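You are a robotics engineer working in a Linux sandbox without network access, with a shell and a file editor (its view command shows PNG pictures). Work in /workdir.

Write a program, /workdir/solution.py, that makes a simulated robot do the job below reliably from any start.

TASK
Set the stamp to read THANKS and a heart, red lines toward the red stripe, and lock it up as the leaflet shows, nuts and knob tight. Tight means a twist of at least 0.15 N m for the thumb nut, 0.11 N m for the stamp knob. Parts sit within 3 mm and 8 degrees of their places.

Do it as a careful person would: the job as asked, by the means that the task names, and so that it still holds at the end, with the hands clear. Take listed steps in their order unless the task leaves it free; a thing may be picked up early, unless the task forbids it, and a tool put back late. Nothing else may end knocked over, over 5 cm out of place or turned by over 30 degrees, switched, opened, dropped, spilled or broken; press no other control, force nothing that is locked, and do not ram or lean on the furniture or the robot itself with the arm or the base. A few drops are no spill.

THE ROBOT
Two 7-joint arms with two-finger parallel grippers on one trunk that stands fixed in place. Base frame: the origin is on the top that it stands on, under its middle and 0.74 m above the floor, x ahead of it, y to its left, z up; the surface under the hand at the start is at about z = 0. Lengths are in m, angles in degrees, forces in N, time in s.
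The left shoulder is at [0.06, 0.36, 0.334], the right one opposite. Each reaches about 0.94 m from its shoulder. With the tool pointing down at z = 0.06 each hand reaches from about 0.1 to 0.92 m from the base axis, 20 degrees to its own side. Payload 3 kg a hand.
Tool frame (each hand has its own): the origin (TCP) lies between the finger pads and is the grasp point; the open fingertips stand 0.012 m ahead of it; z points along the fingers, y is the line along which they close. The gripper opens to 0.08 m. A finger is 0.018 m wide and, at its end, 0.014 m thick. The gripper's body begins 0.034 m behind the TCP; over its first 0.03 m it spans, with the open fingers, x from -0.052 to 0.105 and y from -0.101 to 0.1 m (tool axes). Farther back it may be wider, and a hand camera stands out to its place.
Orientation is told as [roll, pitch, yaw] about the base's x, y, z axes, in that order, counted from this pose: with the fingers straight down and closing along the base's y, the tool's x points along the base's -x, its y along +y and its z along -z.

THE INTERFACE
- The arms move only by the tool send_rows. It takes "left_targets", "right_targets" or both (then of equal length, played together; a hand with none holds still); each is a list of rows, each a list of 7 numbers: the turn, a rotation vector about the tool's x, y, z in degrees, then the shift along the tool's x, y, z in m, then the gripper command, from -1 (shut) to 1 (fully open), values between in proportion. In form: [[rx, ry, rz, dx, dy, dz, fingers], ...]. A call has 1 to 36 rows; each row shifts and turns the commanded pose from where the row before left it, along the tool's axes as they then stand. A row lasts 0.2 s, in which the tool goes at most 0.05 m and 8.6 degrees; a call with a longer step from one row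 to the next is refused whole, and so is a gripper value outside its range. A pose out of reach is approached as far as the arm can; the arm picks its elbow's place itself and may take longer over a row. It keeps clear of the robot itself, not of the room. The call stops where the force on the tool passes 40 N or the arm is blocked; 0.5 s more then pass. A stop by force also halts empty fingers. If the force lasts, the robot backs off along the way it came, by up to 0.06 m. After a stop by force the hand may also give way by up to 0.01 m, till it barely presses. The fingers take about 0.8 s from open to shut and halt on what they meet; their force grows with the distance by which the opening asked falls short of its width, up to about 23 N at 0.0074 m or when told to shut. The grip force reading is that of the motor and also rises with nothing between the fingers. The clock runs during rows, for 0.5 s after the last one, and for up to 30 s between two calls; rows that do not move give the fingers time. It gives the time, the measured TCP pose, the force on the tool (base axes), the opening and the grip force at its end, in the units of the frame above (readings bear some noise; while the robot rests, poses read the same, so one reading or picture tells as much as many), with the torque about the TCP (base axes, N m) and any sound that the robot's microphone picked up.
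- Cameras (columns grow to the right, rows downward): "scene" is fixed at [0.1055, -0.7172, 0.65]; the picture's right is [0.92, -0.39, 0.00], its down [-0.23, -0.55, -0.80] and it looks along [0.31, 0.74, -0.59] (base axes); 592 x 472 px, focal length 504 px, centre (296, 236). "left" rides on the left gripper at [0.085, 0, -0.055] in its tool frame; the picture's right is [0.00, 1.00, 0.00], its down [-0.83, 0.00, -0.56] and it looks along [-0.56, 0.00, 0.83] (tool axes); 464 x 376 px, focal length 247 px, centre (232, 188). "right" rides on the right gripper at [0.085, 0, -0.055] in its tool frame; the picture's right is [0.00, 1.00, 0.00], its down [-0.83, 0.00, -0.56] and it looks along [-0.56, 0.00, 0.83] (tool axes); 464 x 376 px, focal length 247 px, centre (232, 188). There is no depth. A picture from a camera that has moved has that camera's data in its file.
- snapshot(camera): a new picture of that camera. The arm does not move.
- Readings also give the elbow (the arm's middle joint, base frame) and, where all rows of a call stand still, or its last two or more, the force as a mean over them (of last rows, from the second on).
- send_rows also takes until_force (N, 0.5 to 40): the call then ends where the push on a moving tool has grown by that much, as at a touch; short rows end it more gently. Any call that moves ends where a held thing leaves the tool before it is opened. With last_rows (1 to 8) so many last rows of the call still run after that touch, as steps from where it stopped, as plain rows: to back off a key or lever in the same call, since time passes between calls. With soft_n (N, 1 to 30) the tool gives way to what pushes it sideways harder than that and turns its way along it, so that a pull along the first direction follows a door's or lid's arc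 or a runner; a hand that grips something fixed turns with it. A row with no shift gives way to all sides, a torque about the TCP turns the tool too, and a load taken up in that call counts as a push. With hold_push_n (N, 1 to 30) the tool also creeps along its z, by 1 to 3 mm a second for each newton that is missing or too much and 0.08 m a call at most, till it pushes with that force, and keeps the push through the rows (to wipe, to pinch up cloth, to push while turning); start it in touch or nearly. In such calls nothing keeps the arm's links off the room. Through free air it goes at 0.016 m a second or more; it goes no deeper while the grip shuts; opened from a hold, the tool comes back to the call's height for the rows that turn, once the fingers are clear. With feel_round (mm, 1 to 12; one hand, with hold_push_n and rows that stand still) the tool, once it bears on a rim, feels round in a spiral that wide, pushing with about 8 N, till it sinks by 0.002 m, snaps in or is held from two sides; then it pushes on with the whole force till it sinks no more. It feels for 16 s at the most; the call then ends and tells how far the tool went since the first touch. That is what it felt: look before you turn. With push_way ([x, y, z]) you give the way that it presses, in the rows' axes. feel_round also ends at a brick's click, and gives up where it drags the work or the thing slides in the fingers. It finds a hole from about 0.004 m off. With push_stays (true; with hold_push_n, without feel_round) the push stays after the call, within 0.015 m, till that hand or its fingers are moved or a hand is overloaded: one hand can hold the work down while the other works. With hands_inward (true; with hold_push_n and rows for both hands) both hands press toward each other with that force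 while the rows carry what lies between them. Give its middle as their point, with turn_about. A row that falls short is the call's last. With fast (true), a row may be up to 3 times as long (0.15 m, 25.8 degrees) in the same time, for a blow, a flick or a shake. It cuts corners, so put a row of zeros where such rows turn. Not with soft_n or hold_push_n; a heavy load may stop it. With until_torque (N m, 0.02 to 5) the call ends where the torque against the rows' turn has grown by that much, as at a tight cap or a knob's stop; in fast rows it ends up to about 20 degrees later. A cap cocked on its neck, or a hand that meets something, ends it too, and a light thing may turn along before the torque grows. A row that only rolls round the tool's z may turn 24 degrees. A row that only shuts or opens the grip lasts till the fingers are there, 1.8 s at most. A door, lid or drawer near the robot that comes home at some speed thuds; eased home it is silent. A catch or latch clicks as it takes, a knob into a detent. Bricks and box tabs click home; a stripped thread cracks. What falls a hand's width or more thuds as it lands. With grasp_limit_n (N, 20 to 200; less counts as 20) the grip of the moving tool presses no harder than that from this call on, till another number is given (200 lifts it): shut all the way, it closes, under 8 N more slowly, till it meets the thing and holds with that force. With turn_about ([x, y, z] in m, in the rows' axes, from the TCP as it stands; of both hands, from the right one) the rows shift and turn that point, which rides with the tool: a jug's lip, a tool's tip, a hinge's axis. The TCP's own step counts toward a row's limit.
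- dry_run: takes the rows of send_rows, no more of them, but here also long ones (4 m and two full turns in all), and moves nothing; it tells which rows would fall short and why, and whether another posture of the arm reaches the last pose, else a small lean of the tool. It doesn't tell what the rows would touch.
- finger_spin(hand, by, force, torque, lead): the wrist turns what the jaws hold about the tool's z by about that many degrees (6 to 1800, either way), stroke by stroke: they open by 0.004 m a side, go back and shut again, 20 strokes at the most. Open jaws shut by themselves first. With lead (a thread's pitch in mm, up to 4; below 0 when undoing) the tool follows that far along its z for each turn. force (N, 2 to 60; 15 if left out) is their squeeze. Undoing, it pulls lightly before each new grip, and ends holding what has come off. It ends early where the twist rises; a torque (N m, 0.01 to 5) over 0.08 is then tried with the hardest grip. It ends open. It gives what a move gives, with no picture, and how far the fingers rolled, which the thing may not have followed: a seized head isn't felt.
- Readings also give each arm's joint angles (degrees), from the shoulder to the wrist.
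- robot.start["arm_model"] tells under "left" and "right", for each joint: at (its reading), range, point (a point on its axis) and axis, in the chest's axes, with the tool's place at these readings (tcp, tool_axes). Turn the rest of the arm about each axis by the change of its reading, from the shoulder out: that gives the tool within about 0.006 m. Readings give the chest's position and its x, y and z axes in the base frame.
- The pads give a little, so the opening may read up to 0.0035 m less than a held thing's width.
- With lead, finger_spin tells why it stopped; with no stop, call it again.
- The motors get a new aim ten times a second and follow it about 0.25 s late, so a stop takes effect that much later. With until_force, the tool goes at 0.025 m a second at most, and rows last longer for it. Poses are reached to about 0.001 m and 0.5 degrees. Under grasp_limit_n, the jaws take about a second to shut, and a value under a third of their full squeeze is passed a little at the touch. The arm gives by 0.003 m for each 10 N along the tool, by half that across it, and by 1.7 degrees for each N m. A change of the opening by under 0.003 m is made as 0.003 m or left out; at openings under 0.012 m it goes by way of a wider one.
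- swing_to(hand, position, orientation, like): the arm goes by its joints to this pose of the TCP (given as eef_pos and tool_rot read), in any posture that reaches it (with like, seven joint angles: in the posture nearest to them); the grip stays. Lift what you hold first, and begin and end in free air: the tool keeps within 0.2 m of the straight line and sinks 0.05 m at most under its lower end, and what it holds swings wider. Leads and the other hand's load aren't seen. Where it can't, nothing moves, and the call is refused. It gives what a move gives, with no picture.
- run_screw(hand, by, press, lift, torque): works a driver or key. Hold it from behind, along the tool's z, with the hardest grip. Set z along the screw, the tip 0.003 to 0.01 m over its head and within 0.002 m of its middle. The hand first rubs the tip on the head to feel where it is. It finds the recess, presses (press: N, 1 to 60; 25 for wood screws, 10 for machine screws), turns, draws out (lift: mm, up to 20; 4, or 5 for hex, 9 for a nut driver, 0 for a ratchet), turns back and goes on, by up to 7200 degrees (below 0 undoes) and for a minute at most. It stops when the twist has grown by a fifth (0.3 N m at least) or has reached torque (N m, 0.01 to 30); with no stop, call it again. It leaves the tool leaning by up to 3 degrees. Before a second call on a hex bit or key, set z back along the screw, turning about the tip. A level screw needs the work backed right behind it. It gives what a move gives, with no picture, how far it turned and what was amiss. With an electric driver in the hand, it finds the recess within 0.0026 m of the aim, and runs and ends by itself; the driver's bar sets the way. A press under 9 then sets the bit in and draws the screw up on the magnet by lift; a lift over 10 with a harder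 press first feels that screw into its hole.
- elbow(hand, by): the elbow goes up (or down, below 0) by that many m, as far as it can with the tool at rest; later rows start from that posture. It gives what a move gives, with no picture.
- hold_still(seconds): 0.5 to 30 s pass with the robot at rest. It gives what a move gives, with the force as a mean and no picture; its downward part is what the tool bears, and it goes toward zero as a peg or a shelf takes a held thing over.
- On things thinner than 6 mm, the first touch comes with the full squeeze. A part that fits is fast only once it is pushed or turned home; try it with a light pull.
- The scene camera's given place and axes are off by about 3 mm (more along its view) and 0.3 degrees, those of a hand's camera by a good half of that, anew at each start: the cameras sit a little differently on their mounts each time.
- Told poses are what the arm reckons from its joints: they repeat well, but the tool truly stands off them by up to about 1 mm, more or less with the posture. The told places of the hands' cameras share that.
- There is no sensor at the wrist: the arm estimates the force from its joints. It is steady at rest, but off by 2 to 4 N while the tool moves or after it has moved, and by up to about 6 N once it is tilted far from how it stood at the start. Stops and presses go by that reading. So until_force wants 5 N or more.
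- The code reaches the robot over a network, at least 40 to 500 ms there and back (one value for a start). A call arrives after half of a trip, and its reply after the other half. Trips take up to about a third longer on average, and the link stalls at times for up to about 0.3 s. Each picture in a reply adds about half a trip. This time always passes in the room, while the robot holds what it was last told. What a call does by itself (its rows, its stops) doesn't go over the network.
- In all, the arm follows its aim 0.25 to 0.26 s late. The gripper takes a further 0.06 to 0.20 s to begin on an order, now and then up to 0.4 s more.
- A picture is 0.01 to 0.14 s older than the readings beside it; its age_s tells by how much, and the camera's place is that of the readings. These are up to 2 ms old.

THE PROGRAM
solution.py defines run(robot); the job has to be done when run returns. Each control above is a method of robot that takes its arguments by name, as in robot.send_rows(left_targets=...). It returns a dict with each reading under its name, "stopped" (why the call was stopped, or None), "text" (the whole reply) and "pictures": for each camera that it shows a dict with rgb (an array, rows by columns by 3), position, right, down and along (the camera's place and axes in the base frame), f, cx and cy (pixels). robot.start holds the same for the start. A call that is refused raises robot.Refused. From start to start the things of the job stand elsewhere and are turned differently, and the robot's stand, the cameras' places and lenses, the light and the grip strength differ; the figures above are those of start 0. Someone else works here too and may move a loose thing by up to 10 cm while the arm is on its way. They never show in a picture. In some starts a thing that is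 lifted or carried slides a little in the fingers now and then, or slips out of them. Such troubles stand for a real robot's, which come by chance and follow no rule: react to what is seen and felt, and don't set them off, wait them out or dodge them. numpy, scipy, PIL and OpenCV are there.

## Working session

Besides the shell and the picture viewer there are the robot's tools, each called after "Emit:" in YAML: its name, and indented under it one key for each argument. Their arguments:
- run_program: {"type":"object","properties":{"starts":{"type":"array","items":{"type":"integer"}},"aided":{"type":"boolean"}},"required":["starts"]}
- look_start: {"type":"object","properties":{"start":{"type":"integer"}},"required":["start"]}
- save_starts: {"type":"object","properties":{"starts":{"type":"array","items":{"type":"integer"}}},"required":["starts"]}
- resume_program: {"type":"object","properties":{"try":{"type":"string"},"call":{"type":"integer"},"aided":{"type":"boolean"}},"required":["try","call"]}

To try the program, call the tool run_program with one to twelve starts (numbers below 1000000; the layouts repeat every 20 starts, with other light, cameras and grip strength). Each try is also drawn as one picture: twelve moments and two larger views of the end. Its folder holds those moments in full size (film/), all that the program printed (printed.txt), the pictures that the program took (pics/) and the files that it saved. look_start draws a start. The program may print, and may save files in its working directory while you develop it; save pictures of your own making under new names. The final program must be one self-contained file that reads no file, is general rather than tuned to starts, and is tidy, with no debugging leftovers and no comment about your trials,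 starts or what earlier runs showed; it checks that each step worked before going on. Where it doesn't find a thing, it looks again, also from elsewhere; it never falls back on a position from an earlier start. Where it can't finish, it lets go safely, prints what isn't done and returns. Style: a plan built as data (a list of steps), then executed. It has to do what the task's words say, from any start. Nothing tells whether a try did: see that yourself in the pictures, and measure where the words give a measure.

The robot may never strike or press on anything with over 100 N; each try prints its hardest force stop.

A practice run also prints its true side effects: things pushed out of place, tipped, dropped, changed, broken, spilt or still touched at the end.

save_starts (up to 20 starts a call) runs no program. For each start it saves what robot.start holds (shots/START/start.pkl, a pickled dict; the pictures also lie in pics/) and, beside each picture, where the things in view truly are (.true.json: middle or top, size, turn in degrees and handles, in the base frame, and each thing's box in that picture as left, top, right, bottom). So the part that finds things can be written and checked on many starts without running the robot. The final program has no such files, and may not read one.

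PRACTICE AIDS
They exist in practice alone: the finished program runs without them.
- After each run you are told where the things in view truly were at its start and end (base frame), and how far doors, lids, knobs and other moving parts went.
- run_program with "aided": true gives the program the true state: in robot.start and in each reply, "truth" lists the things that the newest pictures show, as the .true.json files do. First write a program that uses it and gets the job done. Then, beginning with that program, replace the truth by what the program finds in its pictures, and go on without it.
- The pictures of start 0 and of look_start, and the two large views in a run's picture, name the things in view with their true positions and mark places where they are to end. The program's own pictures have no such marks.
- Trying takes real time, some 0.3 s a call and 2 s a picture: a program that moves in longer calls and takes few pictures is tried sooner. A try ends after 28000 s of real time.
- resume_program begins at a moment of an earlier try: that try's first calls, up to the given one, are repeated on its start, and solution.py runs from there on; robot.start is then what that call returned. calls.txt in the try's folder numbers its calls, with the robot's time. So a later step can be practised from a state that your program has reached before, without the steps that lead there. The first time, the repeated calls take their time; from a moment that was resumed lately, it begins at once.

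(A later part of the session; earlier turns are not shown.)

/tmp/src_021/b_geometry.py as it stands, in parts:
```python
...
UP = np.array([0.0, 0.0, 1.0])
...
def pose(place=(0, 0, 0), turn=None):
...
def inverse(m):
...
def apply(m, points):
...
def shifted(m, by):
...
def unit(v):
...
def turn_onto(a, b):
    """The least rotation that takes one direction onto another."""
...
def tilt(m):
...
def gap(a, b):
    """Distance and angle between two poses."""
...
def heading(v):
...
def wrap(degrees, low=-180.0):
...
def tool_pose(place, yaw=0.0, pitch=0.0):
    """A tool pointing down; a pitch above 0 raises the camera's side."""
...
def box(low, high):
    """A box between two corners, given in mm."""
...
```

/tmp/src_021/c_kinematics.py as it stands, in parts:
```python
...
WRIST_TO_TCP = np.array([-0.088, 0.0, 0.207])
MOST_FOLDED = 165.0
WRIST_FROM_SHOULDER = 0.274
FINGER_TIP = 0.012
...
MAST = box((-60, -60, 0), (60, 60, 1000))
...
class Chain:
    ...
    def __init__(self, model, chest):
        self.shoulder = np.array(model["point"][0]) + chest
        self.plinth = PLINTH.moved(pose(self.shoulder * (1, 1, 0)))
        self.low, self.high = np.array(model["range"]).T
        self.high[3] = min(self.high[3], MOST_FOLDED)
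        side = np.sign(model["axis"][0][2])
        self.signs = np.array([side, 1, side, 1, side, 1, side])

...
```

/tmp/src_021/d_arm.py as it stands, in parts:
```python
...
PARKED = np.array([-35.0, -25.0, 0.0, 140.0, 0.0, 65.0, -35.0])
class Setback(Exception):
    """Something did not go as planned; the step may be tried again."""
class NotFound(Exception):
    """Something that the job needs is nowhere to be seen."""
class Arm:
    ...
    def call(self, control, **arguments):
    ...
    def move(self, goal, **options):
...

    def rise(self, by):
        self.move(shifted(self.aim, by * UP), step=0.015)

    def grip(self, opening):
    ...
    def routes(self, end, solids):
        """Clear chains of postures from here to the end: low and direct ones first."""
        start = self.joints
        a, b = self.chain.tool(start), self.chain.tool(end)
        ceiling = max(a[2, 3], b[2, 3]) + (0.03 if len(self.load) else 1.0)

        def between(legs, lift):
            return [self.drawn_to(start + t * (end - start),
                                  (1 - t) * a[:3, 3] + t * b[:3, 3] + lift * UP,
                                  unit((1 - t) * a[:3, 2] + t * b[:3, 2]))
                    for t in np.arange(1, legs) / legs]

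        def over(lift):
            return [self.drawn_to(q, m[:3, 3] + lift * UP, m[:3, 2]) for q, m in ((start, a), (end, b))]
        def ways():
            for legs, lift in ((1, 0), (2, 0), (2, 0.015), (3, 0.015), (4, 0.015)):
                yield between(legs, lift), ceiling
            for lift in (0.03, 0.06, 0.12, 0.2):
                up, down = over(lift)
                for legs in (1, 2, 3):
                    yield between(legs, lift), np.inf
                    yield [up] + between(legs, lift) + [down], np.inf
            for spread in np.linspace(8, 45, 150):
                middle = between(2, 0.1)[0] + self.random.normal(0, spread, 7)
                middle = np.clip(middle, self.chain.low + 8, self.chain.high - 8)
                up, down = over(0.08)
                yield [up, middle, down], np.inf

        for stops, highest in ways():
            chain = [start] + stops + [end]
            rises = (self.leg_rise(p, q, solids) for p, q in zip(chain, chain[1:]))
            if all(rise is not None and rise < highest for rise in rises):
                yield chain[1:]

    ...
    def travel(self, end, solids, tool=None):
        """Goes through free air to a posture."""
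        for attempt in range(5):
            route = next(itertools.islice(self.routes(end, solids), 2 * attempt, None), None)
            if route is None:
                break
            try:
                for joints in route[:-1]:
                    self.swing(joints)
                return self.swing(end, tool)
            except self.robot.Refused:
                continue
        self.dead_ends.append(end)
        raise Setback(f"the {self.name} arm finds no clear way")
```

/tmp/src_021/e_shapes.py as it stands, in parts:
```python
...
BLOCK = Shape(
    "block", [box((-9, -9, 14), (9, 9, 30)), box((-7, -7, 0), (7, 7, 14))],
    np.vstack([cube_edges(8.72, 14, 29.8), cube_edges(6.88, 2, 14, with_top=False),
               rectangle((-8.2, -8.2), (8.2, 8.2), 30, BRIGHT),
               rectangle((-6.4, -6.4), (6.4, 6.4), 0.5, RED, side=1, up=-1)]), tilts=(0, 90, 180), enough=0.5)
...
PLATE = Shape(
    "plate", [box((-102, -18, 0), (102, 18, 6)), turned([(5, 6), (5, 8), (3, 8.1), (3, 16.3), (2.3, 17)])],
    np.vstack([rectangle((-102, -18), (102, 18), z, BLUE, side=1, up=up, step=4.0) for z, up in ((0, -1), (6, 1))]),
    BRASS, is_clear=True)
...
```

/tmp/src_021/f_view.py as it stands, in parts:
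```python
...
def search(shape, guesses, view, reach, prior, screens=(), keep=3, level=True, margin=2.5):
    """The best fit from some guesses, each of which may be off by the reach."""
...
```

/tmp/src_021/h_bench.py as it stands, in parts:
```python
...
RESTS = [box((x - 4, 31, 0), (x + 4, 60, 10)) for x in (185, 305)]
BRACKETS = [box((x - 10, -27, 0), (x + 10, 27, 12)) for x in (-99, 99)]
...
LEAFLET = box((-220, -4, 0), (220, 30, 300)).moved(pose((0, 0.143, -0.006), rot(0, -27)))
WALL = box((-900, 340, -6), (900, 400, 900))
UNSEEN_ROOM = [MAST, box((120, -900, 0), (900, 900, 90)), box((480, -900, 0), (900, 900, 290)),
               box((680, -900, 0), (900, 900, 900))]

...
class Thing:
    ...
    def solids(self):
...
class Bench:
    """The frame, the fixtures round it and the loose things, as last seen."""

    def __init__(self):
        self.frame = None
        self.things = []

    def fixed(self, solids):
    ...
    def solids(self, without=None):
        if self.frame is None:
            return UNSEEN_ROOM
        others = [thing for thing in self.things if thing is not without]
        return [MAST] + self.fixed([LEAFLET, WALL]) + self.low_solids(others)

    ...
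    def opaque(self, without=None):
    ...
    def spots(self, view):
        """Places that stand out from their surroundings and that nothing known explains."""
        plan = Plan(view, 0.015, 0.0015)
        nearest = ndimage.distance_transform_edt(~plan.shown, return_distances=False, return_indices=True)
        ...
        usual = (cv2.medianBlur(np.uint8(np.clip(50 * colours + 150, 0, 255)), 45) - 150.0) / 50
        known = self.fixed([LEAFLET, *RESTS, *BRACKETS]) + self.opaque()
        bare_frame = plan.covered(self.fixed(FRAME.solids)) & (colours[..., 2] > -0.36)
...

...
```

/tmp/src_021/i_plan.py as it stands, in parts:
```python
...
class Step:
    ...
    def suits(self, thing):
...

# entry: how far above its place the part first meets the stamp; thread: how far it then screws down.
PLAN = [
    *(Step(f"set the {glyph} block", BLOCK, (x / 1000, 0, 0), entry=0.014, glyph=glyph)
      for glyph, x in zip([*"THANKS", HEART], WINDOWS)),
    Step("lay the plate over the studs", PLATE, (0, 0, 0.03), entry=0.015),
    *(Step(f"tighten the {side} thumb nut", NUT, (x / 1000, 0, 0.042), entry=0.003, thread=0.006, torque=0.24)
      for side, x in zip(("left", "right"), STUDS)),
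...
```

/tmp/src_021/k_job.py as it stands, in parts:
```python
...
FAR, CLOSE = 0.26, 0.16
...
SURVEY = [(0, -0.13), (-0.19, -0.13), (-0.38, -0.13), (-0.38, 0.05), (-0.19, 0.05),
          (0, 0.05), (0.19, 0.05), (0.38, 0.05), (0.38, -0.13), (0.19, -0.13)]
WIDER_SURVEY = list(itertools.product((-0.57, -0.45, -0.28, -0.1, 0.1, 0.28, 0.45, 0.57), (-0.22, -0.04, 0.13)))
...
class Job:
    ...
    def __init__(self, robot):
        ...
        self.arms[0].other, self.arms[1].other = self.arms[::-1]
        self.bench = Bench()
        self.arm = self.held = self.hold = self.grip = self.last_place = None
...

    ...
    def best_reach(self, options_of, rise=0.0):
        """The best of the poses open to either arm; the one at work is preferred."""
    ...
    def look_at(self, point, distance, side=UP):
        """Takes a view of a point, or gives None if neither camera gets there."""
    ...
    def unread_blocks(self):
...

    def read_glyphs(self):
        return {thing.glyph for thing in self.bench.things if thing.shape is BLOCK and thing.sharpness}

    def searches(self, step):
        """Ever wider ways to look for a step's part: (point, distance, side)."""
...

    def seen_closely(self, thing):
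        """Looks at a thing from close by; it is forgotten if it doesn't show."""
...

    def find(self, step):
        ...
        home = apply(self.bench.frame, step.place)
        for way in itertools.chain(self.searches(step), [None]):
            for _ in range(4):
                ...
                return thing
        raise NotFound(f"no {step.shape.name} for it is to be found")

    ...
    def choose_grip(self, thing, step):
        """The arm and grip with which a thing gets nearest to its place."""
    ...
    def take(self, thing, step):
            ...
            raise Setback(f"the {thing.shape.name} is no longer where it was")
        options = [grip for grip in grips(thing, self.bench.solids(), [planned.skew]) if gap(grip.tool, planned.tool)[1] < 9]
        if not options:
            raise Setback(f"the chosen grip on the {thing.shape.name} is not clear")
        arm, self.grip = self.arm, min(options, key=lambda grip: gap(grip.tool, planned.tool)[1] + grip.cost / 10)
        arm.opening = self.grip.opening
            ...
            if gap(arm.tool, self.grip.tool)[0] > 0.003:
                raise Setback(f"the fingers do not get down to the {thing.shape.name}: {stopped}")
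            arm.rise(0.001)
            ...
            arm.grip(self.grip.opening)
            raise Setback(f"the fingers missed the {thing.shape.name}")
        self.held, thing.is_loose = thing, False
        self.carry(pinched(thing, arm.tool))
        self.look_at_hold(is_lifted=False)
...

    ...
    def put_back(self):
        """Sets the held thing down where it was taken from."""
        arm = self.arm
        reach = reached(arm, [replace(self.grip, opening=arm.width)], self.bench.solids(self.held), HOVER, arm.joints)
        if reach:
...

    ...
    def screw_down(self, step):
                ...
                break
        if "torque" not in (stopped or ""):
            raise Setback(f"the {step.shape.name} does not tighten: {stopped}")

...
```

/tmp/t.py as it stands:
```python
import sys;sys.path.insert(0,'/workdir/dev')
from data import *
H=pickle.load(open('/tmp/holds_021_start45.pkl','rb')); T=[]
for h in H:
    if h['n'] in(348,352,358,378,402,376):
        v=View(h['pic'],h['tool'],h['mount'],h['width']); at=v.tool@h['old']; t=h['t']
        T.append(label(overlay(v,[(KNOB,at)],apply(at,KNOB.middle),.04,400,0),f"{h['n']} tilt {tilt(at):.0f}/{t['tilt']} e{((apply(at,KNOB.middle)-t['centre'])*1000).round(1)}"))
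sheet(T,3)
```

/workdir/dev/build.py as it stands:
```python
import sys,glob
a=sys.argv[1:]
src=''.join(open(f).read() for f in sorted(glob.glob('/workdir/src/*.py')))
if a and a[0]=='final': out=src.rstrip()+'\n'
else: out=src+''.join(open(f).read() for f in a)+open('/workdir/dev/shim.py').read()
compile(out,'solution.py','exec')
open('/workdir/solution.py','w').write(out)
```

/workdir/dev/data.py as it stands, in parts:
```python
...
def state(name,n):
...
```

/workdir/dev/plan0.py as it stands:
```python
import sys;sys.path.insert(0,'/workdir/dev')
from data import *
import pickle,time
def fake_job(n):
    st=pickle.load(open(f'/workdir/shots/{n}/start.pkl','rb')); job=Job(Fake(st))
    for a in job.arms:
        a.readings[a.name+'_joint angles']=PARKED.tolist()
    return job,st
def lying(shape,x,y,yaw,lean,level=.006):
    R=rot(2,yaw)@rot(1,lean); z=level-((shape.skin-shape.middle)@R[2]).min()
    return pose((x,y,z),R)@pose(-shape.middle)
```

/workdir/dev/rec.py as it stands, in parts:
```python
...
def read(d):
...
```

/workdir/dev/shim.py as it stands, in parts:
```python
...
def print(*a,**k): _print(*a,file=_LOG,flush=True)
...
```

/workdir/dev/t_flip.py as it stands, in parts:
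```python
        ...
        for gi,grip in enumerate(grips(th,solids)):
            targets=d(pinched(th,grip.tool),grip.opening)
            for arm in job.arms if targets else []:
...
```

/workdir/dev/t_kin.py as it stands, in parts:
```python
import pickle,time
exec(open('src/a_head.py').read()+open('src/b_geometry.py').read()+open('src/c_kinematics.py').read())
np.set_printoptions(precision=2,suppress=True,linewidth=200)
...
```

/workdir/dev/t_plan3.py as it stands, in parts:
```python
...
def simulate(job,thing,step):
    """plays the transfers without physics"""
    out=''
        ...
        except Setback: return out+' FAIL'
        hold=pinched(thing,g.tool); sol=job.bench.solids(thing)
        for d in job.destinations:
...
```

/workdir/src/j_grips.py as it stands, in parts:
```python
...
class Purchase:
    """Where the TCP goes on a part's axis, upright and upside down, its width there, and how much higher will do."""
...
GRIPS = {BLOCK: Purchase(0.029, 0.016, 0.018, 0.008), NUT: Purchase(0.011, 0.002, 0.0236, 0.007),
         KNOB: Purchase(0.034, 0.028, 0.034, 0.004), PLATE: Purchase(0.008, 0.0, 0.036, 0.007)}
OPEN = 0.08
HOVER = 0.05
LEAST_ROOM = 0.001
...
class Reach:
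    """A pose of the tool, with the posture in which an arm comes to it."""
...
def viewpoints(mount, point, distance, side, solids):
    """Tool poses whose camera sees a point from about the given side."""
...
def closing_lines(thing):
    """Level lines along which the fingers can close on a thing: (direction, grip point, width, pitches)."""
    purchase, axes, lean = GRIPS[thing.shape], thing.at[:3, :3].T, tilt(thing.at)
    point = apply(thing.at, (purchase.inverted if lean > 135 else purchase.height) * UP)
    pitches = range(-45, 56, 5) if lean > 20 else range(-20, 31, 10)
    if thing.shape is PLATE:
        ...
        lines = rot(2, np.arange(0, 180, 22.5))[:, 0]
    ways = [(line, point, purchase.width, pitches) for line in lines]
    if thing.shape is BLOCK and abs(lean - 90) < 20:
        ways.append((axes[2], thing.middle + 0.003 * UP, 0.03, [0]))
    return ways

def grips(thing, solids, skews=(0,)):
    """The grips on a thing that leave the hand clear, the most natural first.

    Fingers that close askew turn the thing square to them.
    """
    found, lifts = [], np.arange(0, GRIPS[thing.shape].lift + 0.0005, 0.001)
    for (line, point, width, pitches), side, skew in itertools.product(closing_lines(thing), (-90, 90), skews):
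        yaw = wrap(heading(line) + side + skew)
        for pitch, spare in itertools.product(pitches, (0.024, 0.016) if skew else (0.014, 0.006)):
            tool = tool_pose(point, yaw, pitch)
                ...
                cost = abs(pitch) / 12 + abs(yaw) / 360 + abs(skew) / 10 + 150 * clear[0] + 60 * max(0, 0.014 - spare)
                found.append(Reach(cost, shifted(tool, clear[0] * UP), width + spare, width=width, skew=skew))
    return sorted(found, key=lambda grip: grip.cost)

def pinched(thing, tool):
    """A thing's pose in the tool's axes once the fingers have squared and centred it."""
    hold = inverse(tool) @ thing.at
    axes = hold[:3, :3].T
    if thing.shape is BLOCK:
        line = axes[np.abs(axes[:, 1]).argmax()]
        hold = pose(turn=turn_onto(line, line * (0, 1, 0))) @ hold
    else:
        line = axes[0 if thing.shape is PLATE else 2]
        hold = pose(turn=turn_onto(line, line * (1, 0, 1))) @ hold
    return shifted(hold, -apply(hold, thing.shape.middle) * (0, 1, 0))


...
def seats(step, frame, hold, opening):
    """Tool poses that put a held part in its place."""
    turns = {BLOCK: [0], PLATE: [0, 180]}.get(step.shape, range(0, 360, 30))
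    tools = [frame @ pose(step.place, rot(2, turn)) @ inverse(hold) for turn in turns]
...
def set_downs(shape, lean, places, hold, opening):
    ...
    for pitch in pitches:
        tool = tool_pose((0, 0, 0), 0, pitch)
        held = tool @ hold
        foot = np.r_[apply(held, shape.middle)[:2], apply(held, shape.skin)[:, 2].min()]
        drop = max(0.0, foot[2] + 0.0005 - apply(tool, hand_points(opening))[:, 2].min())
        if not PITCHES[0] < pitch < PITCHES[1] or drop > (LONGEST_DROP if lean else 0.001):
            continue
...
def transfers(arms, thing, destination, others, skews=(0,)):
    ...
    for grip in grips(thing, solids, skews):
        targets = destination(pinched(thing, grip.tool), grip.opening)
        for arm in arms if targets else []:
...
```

View /workdir/v.png

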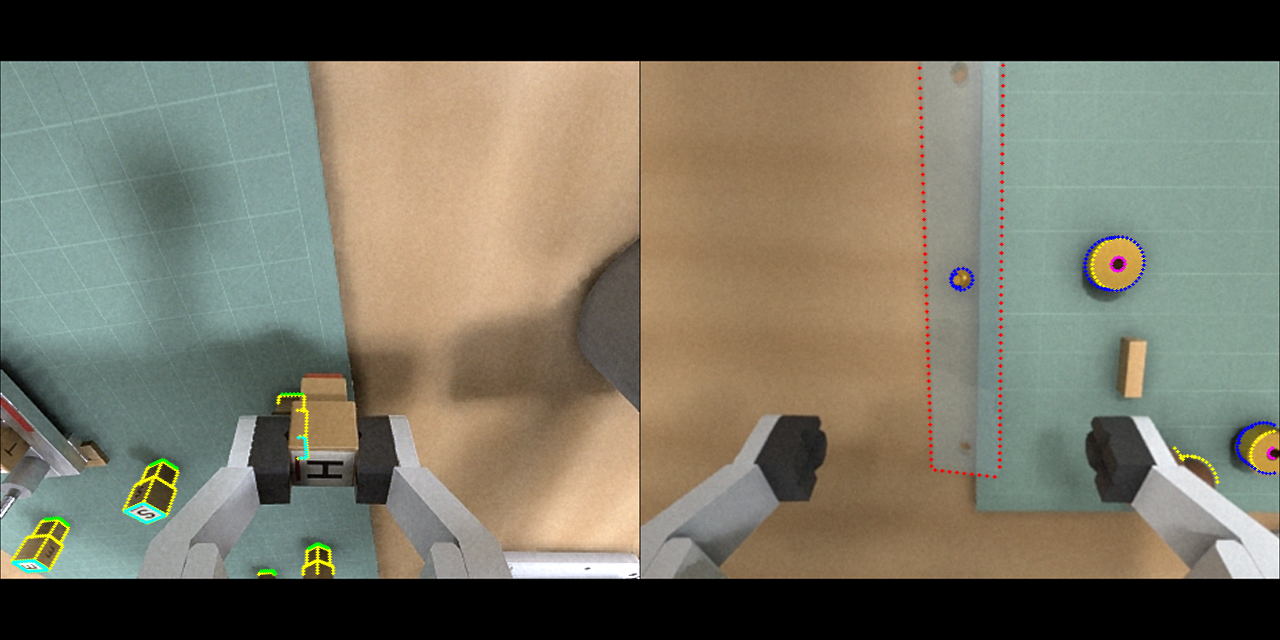

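```bash
cd /workdir && export OMP_NUM_THREADS=1; sed -i 's/in(348,352,358,378,402,376)/in(349,353,359,379,403,377)/' /tmp/t.py; python3 /tmp/t.py; sed -n "$(grep -n '#400 ' runs/021_start45/log.txt | cut -d: -f1),\$p" runs/021_start45/log.txt | sed -E 's/J\[[^]]*\]//' | cut -c1-210
```

```text
  #400 snapshot left
  hold support 0.85 moved [-0.  -0.1 -0. ] 0.1deg
< look_at_hold cpu0.4 [ 0.9 -0.1 34.2] ax[0.1 0.2] | stamp knob err(tool) [-0.  -0.2  0.5] tilt 0.2/0 yaw 150.3/-7.0
< look cpu0.8 n13
> seat tighten the knob 
  #401 swing_to l t1084 [0.4019,0.0102,0.1341] [0.2,0.2,-150.1] F[-0.6,-1.4,0.0] w0.0323  dJ2  
  #402 send_rows l t1086 [0.4019,0.0102,0.134] [0.2,0.2,-150.6] F[-0.2,-1.2,0.3] w0.0323   
  #403 snapshot left
  hold support 0.88 moved [-0.3  0.  -2.3] 2.0deg
< look_at_hold cpu0.3 [ 0.6 -0.1 31.9] ax[-1.9  0. ] | stamp knob err(tool) [-0.1 -0.3  0.9] tilt 2.1/0 yaw -0.4/-158.0
< look cpu2.0 n13
< refit_frame cpu0.0 [0.4024 0.0104 0.006 ] -89.90
< stud_offset cpu0.0 [-0.9 -0.4  0. ]
  #404 send_rows l t1089 [0.4023,0.0104,0.1317] [0.1,-1.8,-150.1] F[-0.3,-2.0,-0.1] w0.0323   
  #405 send_rows l t1091 [0.4014,0.0098,0.0969] [0.1,-1.7,-150.2] F[-0.2,-1.1,0.6] w0.0323   
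  #406 snapshot left
  hold support 0.87 moved [-0.  0. -0.] 0.2deg
< look_at_hold cpu0.4 [ 0.5 -0.1 31.8] ax[-1.9 -0.1] | stamp knob err(tool) [-0.2  0.3  0.9] tilt 0.3/2 yaw -0.0/-158.0
< look cpu1.8 n13
< refit_frame cpu0.0 [0.4022 0.0101 0.006 ] -89.86
< stud_offset cpu0.0 [-0.5 -0.2  0. ]
  #407 send_rows l t1094 [0.4021,0.0098,0.0886] [0.1,-1.7,-150.2] F[-1.0,-1.1,0.6] w0.0323   
  #408 send_rows l t1097 [0.4016,0.0098,0.0808] [0.1,-1.7,-150.2] F[-0.4,-0.6,-0.3] w0.0323  {'until_force': 6} 
  #409 send_rows l t1114 [0.402,0.0088,0.0796] [0.1,-1.8,-150.8] F[-1.2,-3.9,7.3] w0.0323  {'hold_push_n': 6, 'feel_round': 2, 'push_way': [0.03303462872054101, 0.002441945087933183, 0.9994512245274761]} ['the 
  #410 send_rows l t1116 [0.4019,0.0087,0.0796] [0.0,-1.8,-150.8] F[-1.0,-0.8,1.3] w0.0414   
> secure tighten the knob
> screw_down tighten the knob
  #411 send_rows l t1118 [0.4016,0.0125,0.0812] [-0.2,-0.3,-150.3] F[-0.5,-1.2,1.9] w0.0414  {'until_force': 15} 
  #412 finger_spin l t1182 [0.4018,0.0094,0.0764] [-0.5,-0.2,78.8] F[-0.6,-2.4,0.7] w0.0504  {'by': 1800, 'lead': 1.0, 'torque': 0.2} ['fingers rolled: 1030.0', 'strokes: 7']
  #413 finger_spin l t1245 [0.4022,0.0106,0.0739] [-0.6,0.3,78.2] F[-0.5,-1.2,-0.1] w0.0504  {'by': 1800, 'lead': 1.0, 'torque': 0.2} ['fingers rolled: 900.0', 'strokes: 6']
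tighten the knob: the knob does not tighten: None
> recover
  #414 send_rows l t1247 [0.4029,0.0111,0.129] [-0.6,0.3,78.2] F[-0.6,-1.4,1.5] w0.0504   
  #415 send_rows l t1248 [0.4029,0.011,0.1294] [-0.6,0.3,78.2] F[-0.8,-1.4,1.6] w0.08   
  #416 snapshot left
< shows_in_place cpu0.0 True
> secure tighten the knob
> screw_down tighten the knob
  #417 swing_to l t1253 [0.4028,0.0102,0.1315] [0.1,0.6,-139.1] F[-1.1,-1.9,1.3] w0.08  dJ1  
  #418 swing_to l t1256 [0.4013,0.0097,0.1339] [0.3,0.1,0.2] F[-0.3,-1.0,0.4] w0.08  dJ0  
  #419 send_rows l t1258 [0.4013,0.0097,0.1339] [0.3,0.1,0.1] F[-0.3,-1.0,0.4] w0.046   
  #420 send_rows l t1264 [0.4017,0.0097,0.0836] [0.3,0.1,0.1] F[-0.1,-1.8,1.2] w0.046  {'until_force': 15} 
  #421 finger_spin l t1281 [0.4023,0.0103,0.0825] [0.2,-0.2,-179.0] F[-0.6,-1.8,1.3] w0.0504  {'by': 1800, 'lead': 1.0, 'torque': 0.2} ['fingers rolled: 210.0', 'strokes: 3', 'stopped: the twist at the wrist ro
  #422 send_rows l t1284 [0.4019,0.0107,0.1313] [0.2,-0.2,-178.9] F[-0.1,-1.5,0.1] w0.0504   
  #423 send_rows l t1285 [0.4019,0.0105,0.1313] [0.2,-0.2,-179.0] F[-0.2,-1.6,0.1] w0.08   
  #424 snapshot left
< shows_in_place cpu0.0 True
done: tighten the knob
  #425 swing_to l t1289 [0.3977,0.5966,0.3607] [-0.2,-0.1,0.0] F[-0.3,-2.3,1.1] w0.08  dJ1  
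real time 1830.2680649757385 cpu 177.043780196
```

View /workdir/v.png

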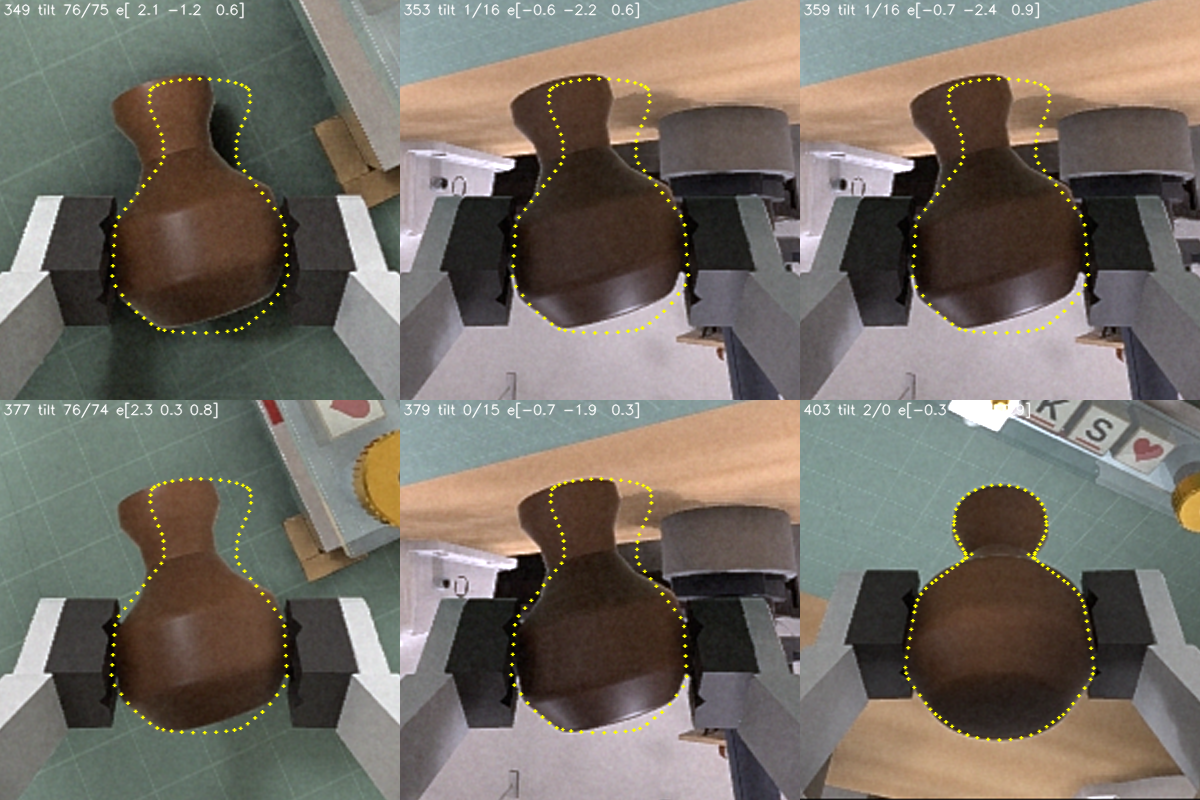

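```bash
cd /workdir && export OMP_NUM_THREADS=1; cat > dev/t_spin.py <<'E'
import re,glob,sys,numpy as np
np.set_printoptions(precision=1,suppress=True)
for d in sorted(g for a in sys.argv[1:] for g in glob.glob(a)):
    L=open(d+'/log.txt').read().split('\n'); out=[]
    P=lambda l:np.array(eval(re.search(r't\d+ (\[[^]]*\])',l)[1]))*1000
    for i,l in enumerate(L):
        if l.startswith('< refit_frame'): fr=[float(x) for x in re.findall(r'-?[\d.]+',l.split('cpu')[1])[1:]]; off=np.zeros(3)
        if l.startswith('< stud_offset'): off=np.array([float(x) for x in re.findall(r'-?[\d.]+',l.split('cpu')[1])[1:]])
        if l.startswith('> screw_down') and 'until_force' in L[i+1]:
            x={'left':-88,'right':88}.get(l.split()[4],0); a=np.radians(fr[3])
            c=np.array(fr[:3])*1000+(x*np.cos(a),x*np.sin(a),56 if x else 78)+off
            sp=[]
            for m in L[i+2:i+10]:
                if 'finger_spin' not in m: break
                sp.append(m)
            out.append(f"{l.split()[4][0]}{P(L[i+1])-c} end{(P(sp[-1])-c)[2]:.1f} r{sum(float(re.search(r'rolled: ([-\d.]+)',m)[1]) for m in sp):.0f}" if sp else '?')
    print(d[5:],*out)
E
python3 dev/t_spin.py 'runs/019*' 'runs/021*'; grep -E "^  #409 " runs/021_start45/log.txt | cut -c230-600
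```

```text
019_start0 l[ 0.2 -0.7 -0.3] end-4.7 r2185 r[ 0.2 -0.   0. ] end-5.2 r2216 k[-0.9 -0.3 -1.6] end-9.8 r2139
019_start1 l[-0.1  0.6  0.4] end-5.6 r2179 r[ 0.2 -1.   0.2] end-6.1 r2315 k[0.8 0.4 0.4] end-8.1 r2171
019_start13 l[-0.1 -0.6  0.2] end-6.7 r2200 r[-0.6  0.2  0. ] end-6.4 r2155 k[-0.2  0.1  0.1] end-7.6 r2151
019_start14 l[ 0.2 -0.3  0. ] end-7.2 r2175 r[-0.8 -0.5  0.2] end-5.8 r2198 k[ 0.2 -0.8 -0.1] end-8.5 r2142
019_start2 l[-0.  -0.4  0.2] end-4.9 r2181 r[ 0.1 -0.2 -0.6] end-7.5 r2205 k[-0.7  0.1  0.1] end-6.8 r2144
019_start3 l[-0.2  0.   0.2] end-6.2 r2164 r[ 0.4 -0.3 -0.1] end-4.8 r2155 k[-1.2  1.3 -3.3] end-7.6 r2152
019_start5
019_start7 l[-0.2 -0.3 -0.6] end-6.3 r2166 r[-1.6  2.3 -1.3] end-6.1 r2190 k[-0.6 -0.4 -2. ] end-8.4 r2151
019_start8
019_start9 l[ 0.3 -0.2 -0.3] end-6.5 r2162 r[-0.1  0.1 -0.1] end-5.1 r2190 k[ 0.1  1.1 -0.3] end-7.2 r2155
021_start44
021_start45 l[ 0.4 -0.7  0.3] end-6.6 r2191 r[ 0.2 -0.1  0.6] end-6.2 r2172 k[-0.1  2.6 -2.8] end-10.1 r1930
021_start46 l[-0.1  0.   0.4] end-6.5 r2185 r[ 0.9 -0.3  0. ] end-5.4 r2190 k[0.6 0.6 0.2] end-7.4 r2161
021_start48
021_start50 l[ 0.2 -0.8  0. ] end-7.2 r2160 r[ 0.6 -0.2  0.3] end-5.9 r2179 k[ 0.   0.2 -0.4] end-7.2 r2151
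021_start51 l[0.3 0.4 0.1] end-5.5 r2206 r[ 0.3 -0.  -0.6] end-6.4 r2183 k[-0.8  2.3 -2.9] end-9.3 r2192
021_start52 l[-0.4 -0.8 -3. ] end-7.3 r2169 r[ 0.1 -0.1 -0.1] end-5.9 r2188 k[ 0.1 -0.   0.2] end-8.8 r2149
021_start55 l[-0.3  0.2  0. ] end-5.9 r2180 r[-0.5  0.5 -0.3] end-6.6 r2175 k[ 0.3 -1.4 -2.4] end-6.8 r2182
021_start56 l[-0.2  0.3 -0.3] end-6.7 r2171 r[ 0.5 -0.4 -0.3] end-5.5 r2181 k[ 0.9  0.2 -0.3] end-7.9 r2144
021_start57 l[-0.4 -0.3 -0.1] end-7.3 r2156 r[ 0.1 -0.7  0. ] end-6.5 r2161 k[-0.1  0.   0.4] end-7.7 r2139
021_start58 l[0.  0.5 0. ] end-6.6 r2215 r[-0.3 -0.4  0.3] end-7.6 r2175 k[-0.5 -0.1  0.4] end-7.9 r2170
021_start59 l[-0.1  0.1  0.2] end-5.1 r2196 r[-0.5 -0.5  0.6] end-5.9 r2225 k[ 0.2 -0.5 -0.4] end-5.4 r2144
 ['the left tool went since the first touch: [0.0003, -0.001, -0.0013]']
```

```bash
cd /workdir && export OMP_NUM_THREADS=1; python3 - <<'E'
import re
def sub(f,a,b,n=1):
    s=open(f).read(); assert s.count(a)==n,(f,a,s.count(a)); open(f,'w').write(s.replace(a,b))
f='src/c_kinematics.py'
sub(f,'MOST_FOLDED = 165.0\n','MOST_FOLDED, MOST_ROLLED = 165.0, 114.0\n')
sub(f,'''        self.high[3] = min(self.high[3], MOST_FOLDED)
''','''        self.high[3], self.low[4], self.high[4] = MOST_FOLDED, -MOST_ROLLED, MOST_ROLLED
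''')
f='src/d_arm.py'
sub(f,'''        ceiling = max(a[2, 3], b[2, 3]) + (0.03 if len(self.load) else 1.0)
''','''        low, high = max(a[2, 3], b[2, 3]) + 0.03, max(a[2, 3] + 0.01, b[2, 3] + 0.15)
        if not len(self.load):
            low = high = np.inf
''')
sub(f,'yield between(legs, lift), ceiling','yield between(legs, lift), low')
sub(f,'''                    yield between(legs, lift), np.inf
                    yield [up] + between(legs, lift) + [down], np.inf''','''                    yield between(legs, lift), high
                    yield [up] + between(legs, lift) + [down], high''')
sub(f,'yield [up, middle, down], np.inf','yield [up, middle, down], high')
sub(f,'''        for stops, highest in ways():''','''        for stops, ceiling in ways():''')
sub(f,'rise < highest','rise < ceiling')
sub(f,'''        self.dead_ends.append(end)
        raise Setback(f"the {self.name} arm finds no clear way")
''','''        raise self.dead_end(end, f"the {self.name} arm finds no clear way")

    def dead_end(self, joints, reason):
        """A setback that counts against a posture when the next one is chosen."""
        self.dead_ends.append(joints)
        return Setback(reason)
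''')
f='src/h_bench.py'
sub(f,'''UNSEEN_ROOM = [MAST, box((120, -900, 0), (900, 900, 90)), box((480, -900, 0), (900, 900, 290)),
               box((680, -900, 0), (900, 900, 900))]''','''# What the hands keep out of for want of a view, in the base frame: always, and till the frame is found.
BEHIND = [MAST, box((-900, -900, 0), (50, 900, 200))]
UNSEEN_ROOM = [box((120, -900, 0), (900, 900, 90)), box((480, -900, 0), (900, 900, 290)),
               box((680, -900, 0), (900, 900, 900))]''')
sub(f,'''    def __init__(self):
        self.frame = None
''','''    def __init__(self, plinths):
        self.plinths = plinths
        self.frame = None
''')
sub(f,'return UNSEEN_ROOM\n','return BEHIND + UNSEEN_ROOM\n')
sub(f,'return [MAST] + self.fixed','return BEHIND + self.fixed')
sub(f,'known = self.fixed([LEAFLET, *RESTS, *BRACKETS]) + self.opaque()','known = BEHIND + self.plinths + self.fixed([LEAFLET, *RESTS, *BRACKETS]) + self.opaque()')
f='src/j_grips.py'
sub(f,'''OPEN = 0.08
''','''BY_STUD = Purchase(0.0215, 0.0, 0.006, 0.003)
OPEN = 0.08
''')
sub(f,'''    """Level lines along which the fingers can close on a thing: (direction, grip point, width, pitches)."""''','''    """Level lines along which the fingers can close on a thing: (direction, grip point, purchase, pitches)."""''')
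sub(f,'range(-20, 31, 10)','range(-30, 51, 10)')
sub(f,'''    ways = [(line, point, purchase.width, pitches) for line in lines]
    if thing.shape is BLOCK and abs(lean - 90) < 20:
        ways.append((axes[2], thing.middle + 0.003 * UP, 0.03, [0]))
''','''    ways = [(line, point, purchase, pitches) for line in lines]
    if thing.shape is BLOCK and abs(lean - 90) < 20:
        ways.append((axes[2], thing.middle + 0.003 * UP, replace(purchase, width=0.03), [0]))
    if thing.shape is PLATE:
        ways += [(line, apply(thing.at, BY_STUD.height * UP), BY_STUD, range(-20, 21, 10)) for line in axes[:2]]
''')
sub(f,'''    Fingers that close askew turn the thing square to them.
    """
    found, lifts = [], np.arange(0, GRIPS[thing.shape].lift + 0.0005, 0.001)
    for (line, point, width, pitches), side, skew in itertools.product(closing_lines(thing), (-90, 90), skews):
        yaw = wrap(heading(line) + side + skew)
''','''    A skew is the angle by which the fingers close askew to the thing.
    """
    found = []
    for (line, point, purchase, pitches), side, skew in itertools.product(closing_lines(thing), (-90, 90), skews):
        yaw, width = wrap(heading(line) + side + skew), purchase.width
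        lifts = np.arange(0, purchase.lift + 0.0005, 0.001)
''')
sub(f,'''                found.append(Reach(cost, shifted(tool, clear[0] * UP), width + spare, width=width, skew=skew))''',
'''                cost += 4 * (purchase is BY_STUD)
                found.append(Reach(cost, shifted(tool, clear[0] * UP), width + spare, width=width, skew=skew))''')
sub(f,'''def pinched(thing, tool):
    """A thing's pose in the tool's axes once the fingers have squared and centred it."""
    hold = inverse(tool) @ thing.at
    axes = hold[:3, :3].T
    if thing.shape is BLOCK:
        line = axes[np.abs(axes[:, 1]).argmax()]
        hold = pose(turn=turn_onto(line, line * (0, 1, 0))) @ hold
    else:
        line = axes[0 if thing.shape is PLATE else 2]
        hold = pose(turn=turn_onto(line, line * (1, 0, 1))) @ hold
    return shifted(hold, -apply(hold, thing.shape.middle) * (0, 1, 0))
''','''def pinched(thing, tool, width):
    """A thing's pose in the tool's axes once the fingers have centred it and, unless it is round, squared it."""
    hold, centre = inverse(tool) @ thing.at, thing.shape.middle
    axes = hold[:3, :3].T
    if thing.shape is BLOCK:
        line = axes[np.abs(axes[:, 1]).argmax()]
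        hold = pose(turn=turn_onto(line, line * (0, 1, 0))) @ hold
    elif thing.shape is PLATE:
        line = axes[2 if width == BY_STUD.width else 0]
        hold = pose(turn=turn_onto(line, line * (1, 0, 1))) @ hold
    else:
        centre = GRIPS[thing.shape].height * UP
    return shifted(hold, -apply(hold, centre) * (0, 1, 0))
''')
sub(f,'''    """Tool poses that put a held part in its place."""
''','''    """Tool poses that put a held part in its place; there are none for a plate held by its stud."""
    if opening < GRIPS[step.shape].width:
        return []
''')
sub(f,'''        tool = tool_pose((0, 0, 0), 0, pitch)
        held = tool @ hold
''','''        tool = tool_pose((0, 0, 0), 0, pitch)
        if not lean:
            tool = pose(turn=turn_onto((tool @ hold)[:3, 2], UP)) @ tool
        held = tool @ hold
''')
sub(f,'pinched(thing, grip.tool), grip.opening','pinched(thing, grip.tool, grip.width), grip.opening')
f='src/k_job.py'
sub(f,'self.bench = Bench()','self.bench = Bench([arm.chain.plinth for arm in self.arms])')
sub(f,'pinched(thing, arm.tool)','pinched(thing, arm.tool, self.grip.width)')
s=open(f).read()
a=s.index('    def read_glyphs(self):'); b=s.index('    def seen_closely')
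s=s[:a]+'''    def searches(self, step, offsets):
        """Ways to look for a step's part, from where it was last seen outward: (point, distance, side)."""
        places, tried = [apply(self.bench.frame, (x, y, 0)) for x, y in offsets], []
        if self.last_place is not None:
            yield self.last_place, FAR, UP
            places.sort(key=lambda place: np.linalg.norm(place - self.last_place))
        for place in places:
            while step.glyph and (blocks := [block for block in self.unread_blocks() if block not in tried]):
                tried.append(blocks[0])
                yield blocks[0].middle, CLOSE, unit(blocks[0].at[:3, 2] + 1.05 * UP)
            yield place, FAR, UP

'''+s[b:]
a=s.index('        for way in itertools.chain(self.searches'); b=s.index('        raise NotFound(f"no {step.shape.name} for it')
s=s[:a]+'''        for offsets in (SURVEY, WIDER_SURVEY):
            for way in itertools.chain(self.searches(step, offsets), [None]):
                for _ in range(4):
                    things = [thing for thing in self.bench.things if thing.is_loose and step.suits(thing)]
                    thing = min(things, key=lambda thing: np.linalg.norm(thing.middle - home), default=None)
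                    if thing and self.seen_closely(thing) and step.suits(thing):
                        return thing
                if way:
                    self.look_at(*way)
            for thing in self.unread_blocks() if step.glyph else []:
                if self.seen_closely(thing) and (step.suits(thing) or thing in self.unread_blocks()):
                    return thing
'''+s[b:]
open(f,'w').write(s)
sub(f,'''        options = [grip for grip in grips(thing, self.bench.solids(), [planned.skew]) if gap(grip.tool, planned.tool)[1] < 9]
        if not options:
            raise Setback(f"the chosen grip on the {thing.shape.name} is not clear")
        arm, self.grip = self.arm, min(''','''        arm, options = self.arm, [grip for grip in grips(thing, self.bench.solids(), [planned.skew])
                                  if grip.width == planned.width and gap(grip.tool, planned.tool)[1] < 9]
        if not options:
            raise arm.dead_end(arm.joints, f"the chosen grip on the {thing.shape.name} is not clear")
        self.grip = min(''')
sub(f,'raise Setback(f"the fingers do not get down to the {thing.shape.name}: {stopped}")','raise arm.dead_end(arm.joints, f"the fingers do not get down to the {thing.shape.name}: {stopped}")')
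sub(f,'raise Setback(f"the fingers missed the {thing.shape.name}")','raise arm.dead_end(arm.joints, f"the fingers missed the {thing.shape.name}")')
E
python3 - <<'E'
import sys;sys.path.insert(0,'/workdir/dev')
from rec import read
st,c=read('/workdir/runs/021_start45')
for n in (411,412,420): print({k:v for k,v in c[n][2].items() if not k.startswith(('left','right','chest','truth','text'))})
E
```

```text
{'stopped': None, 'clock': 1182.0, 'fingers rolled': 1030.0, 'strokes': 7, 'pictures': {}}
{'stopped': None, 'clock': 1244.8, 'fingers rolled': 900.0, 'strokes': 6, 'pictures': {}}
{'stopped': 'the twist at the wrist rose to the torque asked for', 'clock': 1281.3, 'fingers rolled': 210.0, 'strokes': 3, 'pictures': {}}
```

```bash
cd /workdir && export OMP_NUM_THREADS=1; python3 - <<'E'
def sub(f,a,b,n=1):
    s=open(f).read(); assert s.count(a)==n,(f,a,s.count(a)); open(f,'w').write(s.replace(a,b))
f='src/k_job.py'
s=open(f).read()
a=s.index('        arm = self.arm\n        arm.move(tool_pose(centre, heading'); b=s.index('        if "torque" not in')
s=s[:a]+'''        arm, advance, stopped = self.arm, 0.0, None
        for _ in range(6):
            arm.centre_on(tool_pose(centre - min(advance, step.thread) * UP, heading(-arm.aim[:3, 0])))
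            reply = arm.call("finger_spin", hand=arm.name, by=1800, lead=1000 * LEAD, torque=step.torque)
            arm.aim, arm.opening, stopped = arm.tool, arm.width, reply["stopped"]
            advance += LEAD * reply.get("fingers rolled", 0) / 360
            if stopped:
                break
'''+s[b:]
open(f,'w').write(s)
sub('src/d_arm.py','''    def rise(self, by):''','''    def centre_on(self, goal):
        """Moves gently to a pose close by, and again if an earlier push has left the arm's aim off."""
        self.move(goal, step=0.002, rests=1, until_force=15)
        if gap(self.tool, goal)[0] > 0.0012:
            self.aim = self.tool
            self.move(goal, step=0.002, rests=1, until_force=15)

    def rise(self, by):''')
sub('src/i_plan.py','''# entry: how far''','''LEAD = 0.001
# entry: how far''')
E
sed -i 's/pinched(thing,g.tool)/pinched(thing,g.tool,g.width)/' dev/t_plan3.py; sed -i 's/pinched(th,grip.tool)/pinched(th,grip.tool,grip.width)/' dev/t_flip.py
cat > /tmp/t.py <<'E'
import sys;sys.path.insert(0,'/workdir/dev')
from t_plan3 import *
job=state('021_start48',256); th=[t for t in job.bench.things if t.shape is PLATE][0]
print(th.middle,tilt(th.at)); g=job.choose_grip(th,PLAN[7]); print(g.width,g.opening,g.arm.name,(inverse(th.at)@g.tool).round(4)); print(simulate(job,th,PLAN[7]))
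E
python3 /tmp/t.py; python3 dev/t_flip2.py 200 cases
```

```text
[ 0.4057 -0.2782  0.0121] 11.337668948850354
0.006 0.02 left [[-1.     -0.0003 -0.0013  0.    ]
 [ 0.      0.9805 -0.1966  0.0004]
 [ 0.0013 -0.1966 -0.9805  0.0235]
 [ 0.      0.      0.      1.    ]]
 l0>0(t0,1s) l0>0(t0,0s)
019_start1 set the A block [0.329 0.404 0.015] 0  r10>10(t0,1s) r0>0(t0,0s)
019_start14 set the A block [0.307 0.403 0.021] 0  r20>20(t0,1s) r0>0(t0,0s)
019_start2 tighten the knob [ 0.259 -0.438  0.016] 76  r35>41(t0,0s) l0>0(t0,1s)
019_start3 tighten the right thumb nut [ 0.333 -0.434  0.006] 0  l20>20(t0,1s) l0>0(t0,1s)
019_start8 set the A block [0.31  0.38  0.021] 0  r20>20(t0,1s) r0>0(t0,1s)
019_start9 set the K block [0.369 0.518 0.009] 90  l0>0(t90,6s) l30>60(t0,1s) r0>0(t0,0s)
021_start48 set the A block [0.245 0.417 0.021] 0  l40>40(t0,1s) r0>0(t0,0s)
021_start55 tighten the knob [ 0.303 -0.358  0.022] 76  r50>26(t0,0s) l0>0(t0,1s)
021_start58 tighten the knob [ 0.33  -0.358  0.022] 76  r55>21(t0,0s) l0>0(t0,0s)
021_start59 set the K block [0.314 0.408 0.021] 0  r30>30(t0,1s) r0>0(t0,0s)
```

```bash
cd /workdir && export OMP_NUM_THREADS=1; cat > /tmp/t.py <<'E'
import sys;sys.path.insert(0,'/workdir/dev')
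from t_plan3 import *
job=state('021_start59',127); b=job.bench; b.things=[]
for a in job.arms: a.readings[a.name+'_joint angles']=PARKED.tolist()
print(b.frame[:3,3])
for x in (.16,.2,.25,.3,.4,.5):
    o=[]
    for y in (-.5,-.44,-.36,-.28,-.15,0,.15,.28,.36,.44,.5,.56):
        r=[job.best_reach(lambda arm:viewpoints(arm.mount,np.array([x,y,.015]),d,UP,b.solids())) for d in(CLOSE,FAR)]
        o.append('/'.join(f'{q.arm.name[0]}{q.cost:.0f}' if q else '--' for q in r))
    print(x,*o)
for name,S in(('survey',SURVEY),('wider',WIDER_SURVEY)):
    print(name,*[(lambda q:f'{q.arm.name[0]}{q.cost:.0f}' if q else '--')(job.best_reach(lambda arm:viewpoints(arm.mount,apply(b.frame,(x,y,0)),FAR,UP,b.solids()))) for x,y in S])
E
python3 /tmp/t.py; python3 dev/build.py dev/x_log.py; rm -rf /tmp/src_022; cp -r src /tmp/src_022; grep -n -E "^ *25[2-6]\b" runs/021_start48/calls.txt | cut -c1-150
```

```text
[0.3531 0.0603 0.006 ]
0.16 r3/r2 r3/r2 r2/r3 r2/r2 r1/r1 r1/r1 r1/r1 r2/r2 r3/r3 r4/r3 l2/l2 l1/l2
0.2 r1/r3 r2/r2 r2/r1 r2/r2 r1/r1 r1/r1 r1/r1 r2/r2 r3/r3 l2/r3 l1/l3 l2/l1
0.25 r2/r1 r1/r3 r2/r1 r1/r1 r1/r1 r1/r1 r1/r1 r2/r1 r2/r2 l1/r3 l2/l1 l1/l1
0.3 r1/r1 r1/r1 r2/r1 r1/r1 r1/r1 r1/r1 r1/r1 r2/r2 r2/r2 l1/l1 l1/l1 l1/l1
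0.4 r1/r1 r1/r1 r1/r1 r1/r1 r1/r1 r1/r1 r1/r1 r2/r2 l1/l1 l1/l1 l1/l1 l1/l1
0.5 r1/r1 r1/r1 r1/r1 r1/r1 r2/r1 r2/r1 r2/r2 r2/r2 r2/r2 l1/l1 l1/l1 l1/l1
survey r1 r1 l1 l1 r2 r1 r1 r1 r2 r1
wider l1 l1 l1 l2 l1 l1 r3 r2 r2 r1 r1 r2 r1 r1 r1 r2 r1 r1 r4 r1 r1 r2 r1 r1
252:252 506.3 s swing_to
253:253 506.5 s snapshot
254:254 509.5 s send_rows
255:255 510.5 s send_rows
256:256 511.5 s swing_to
```

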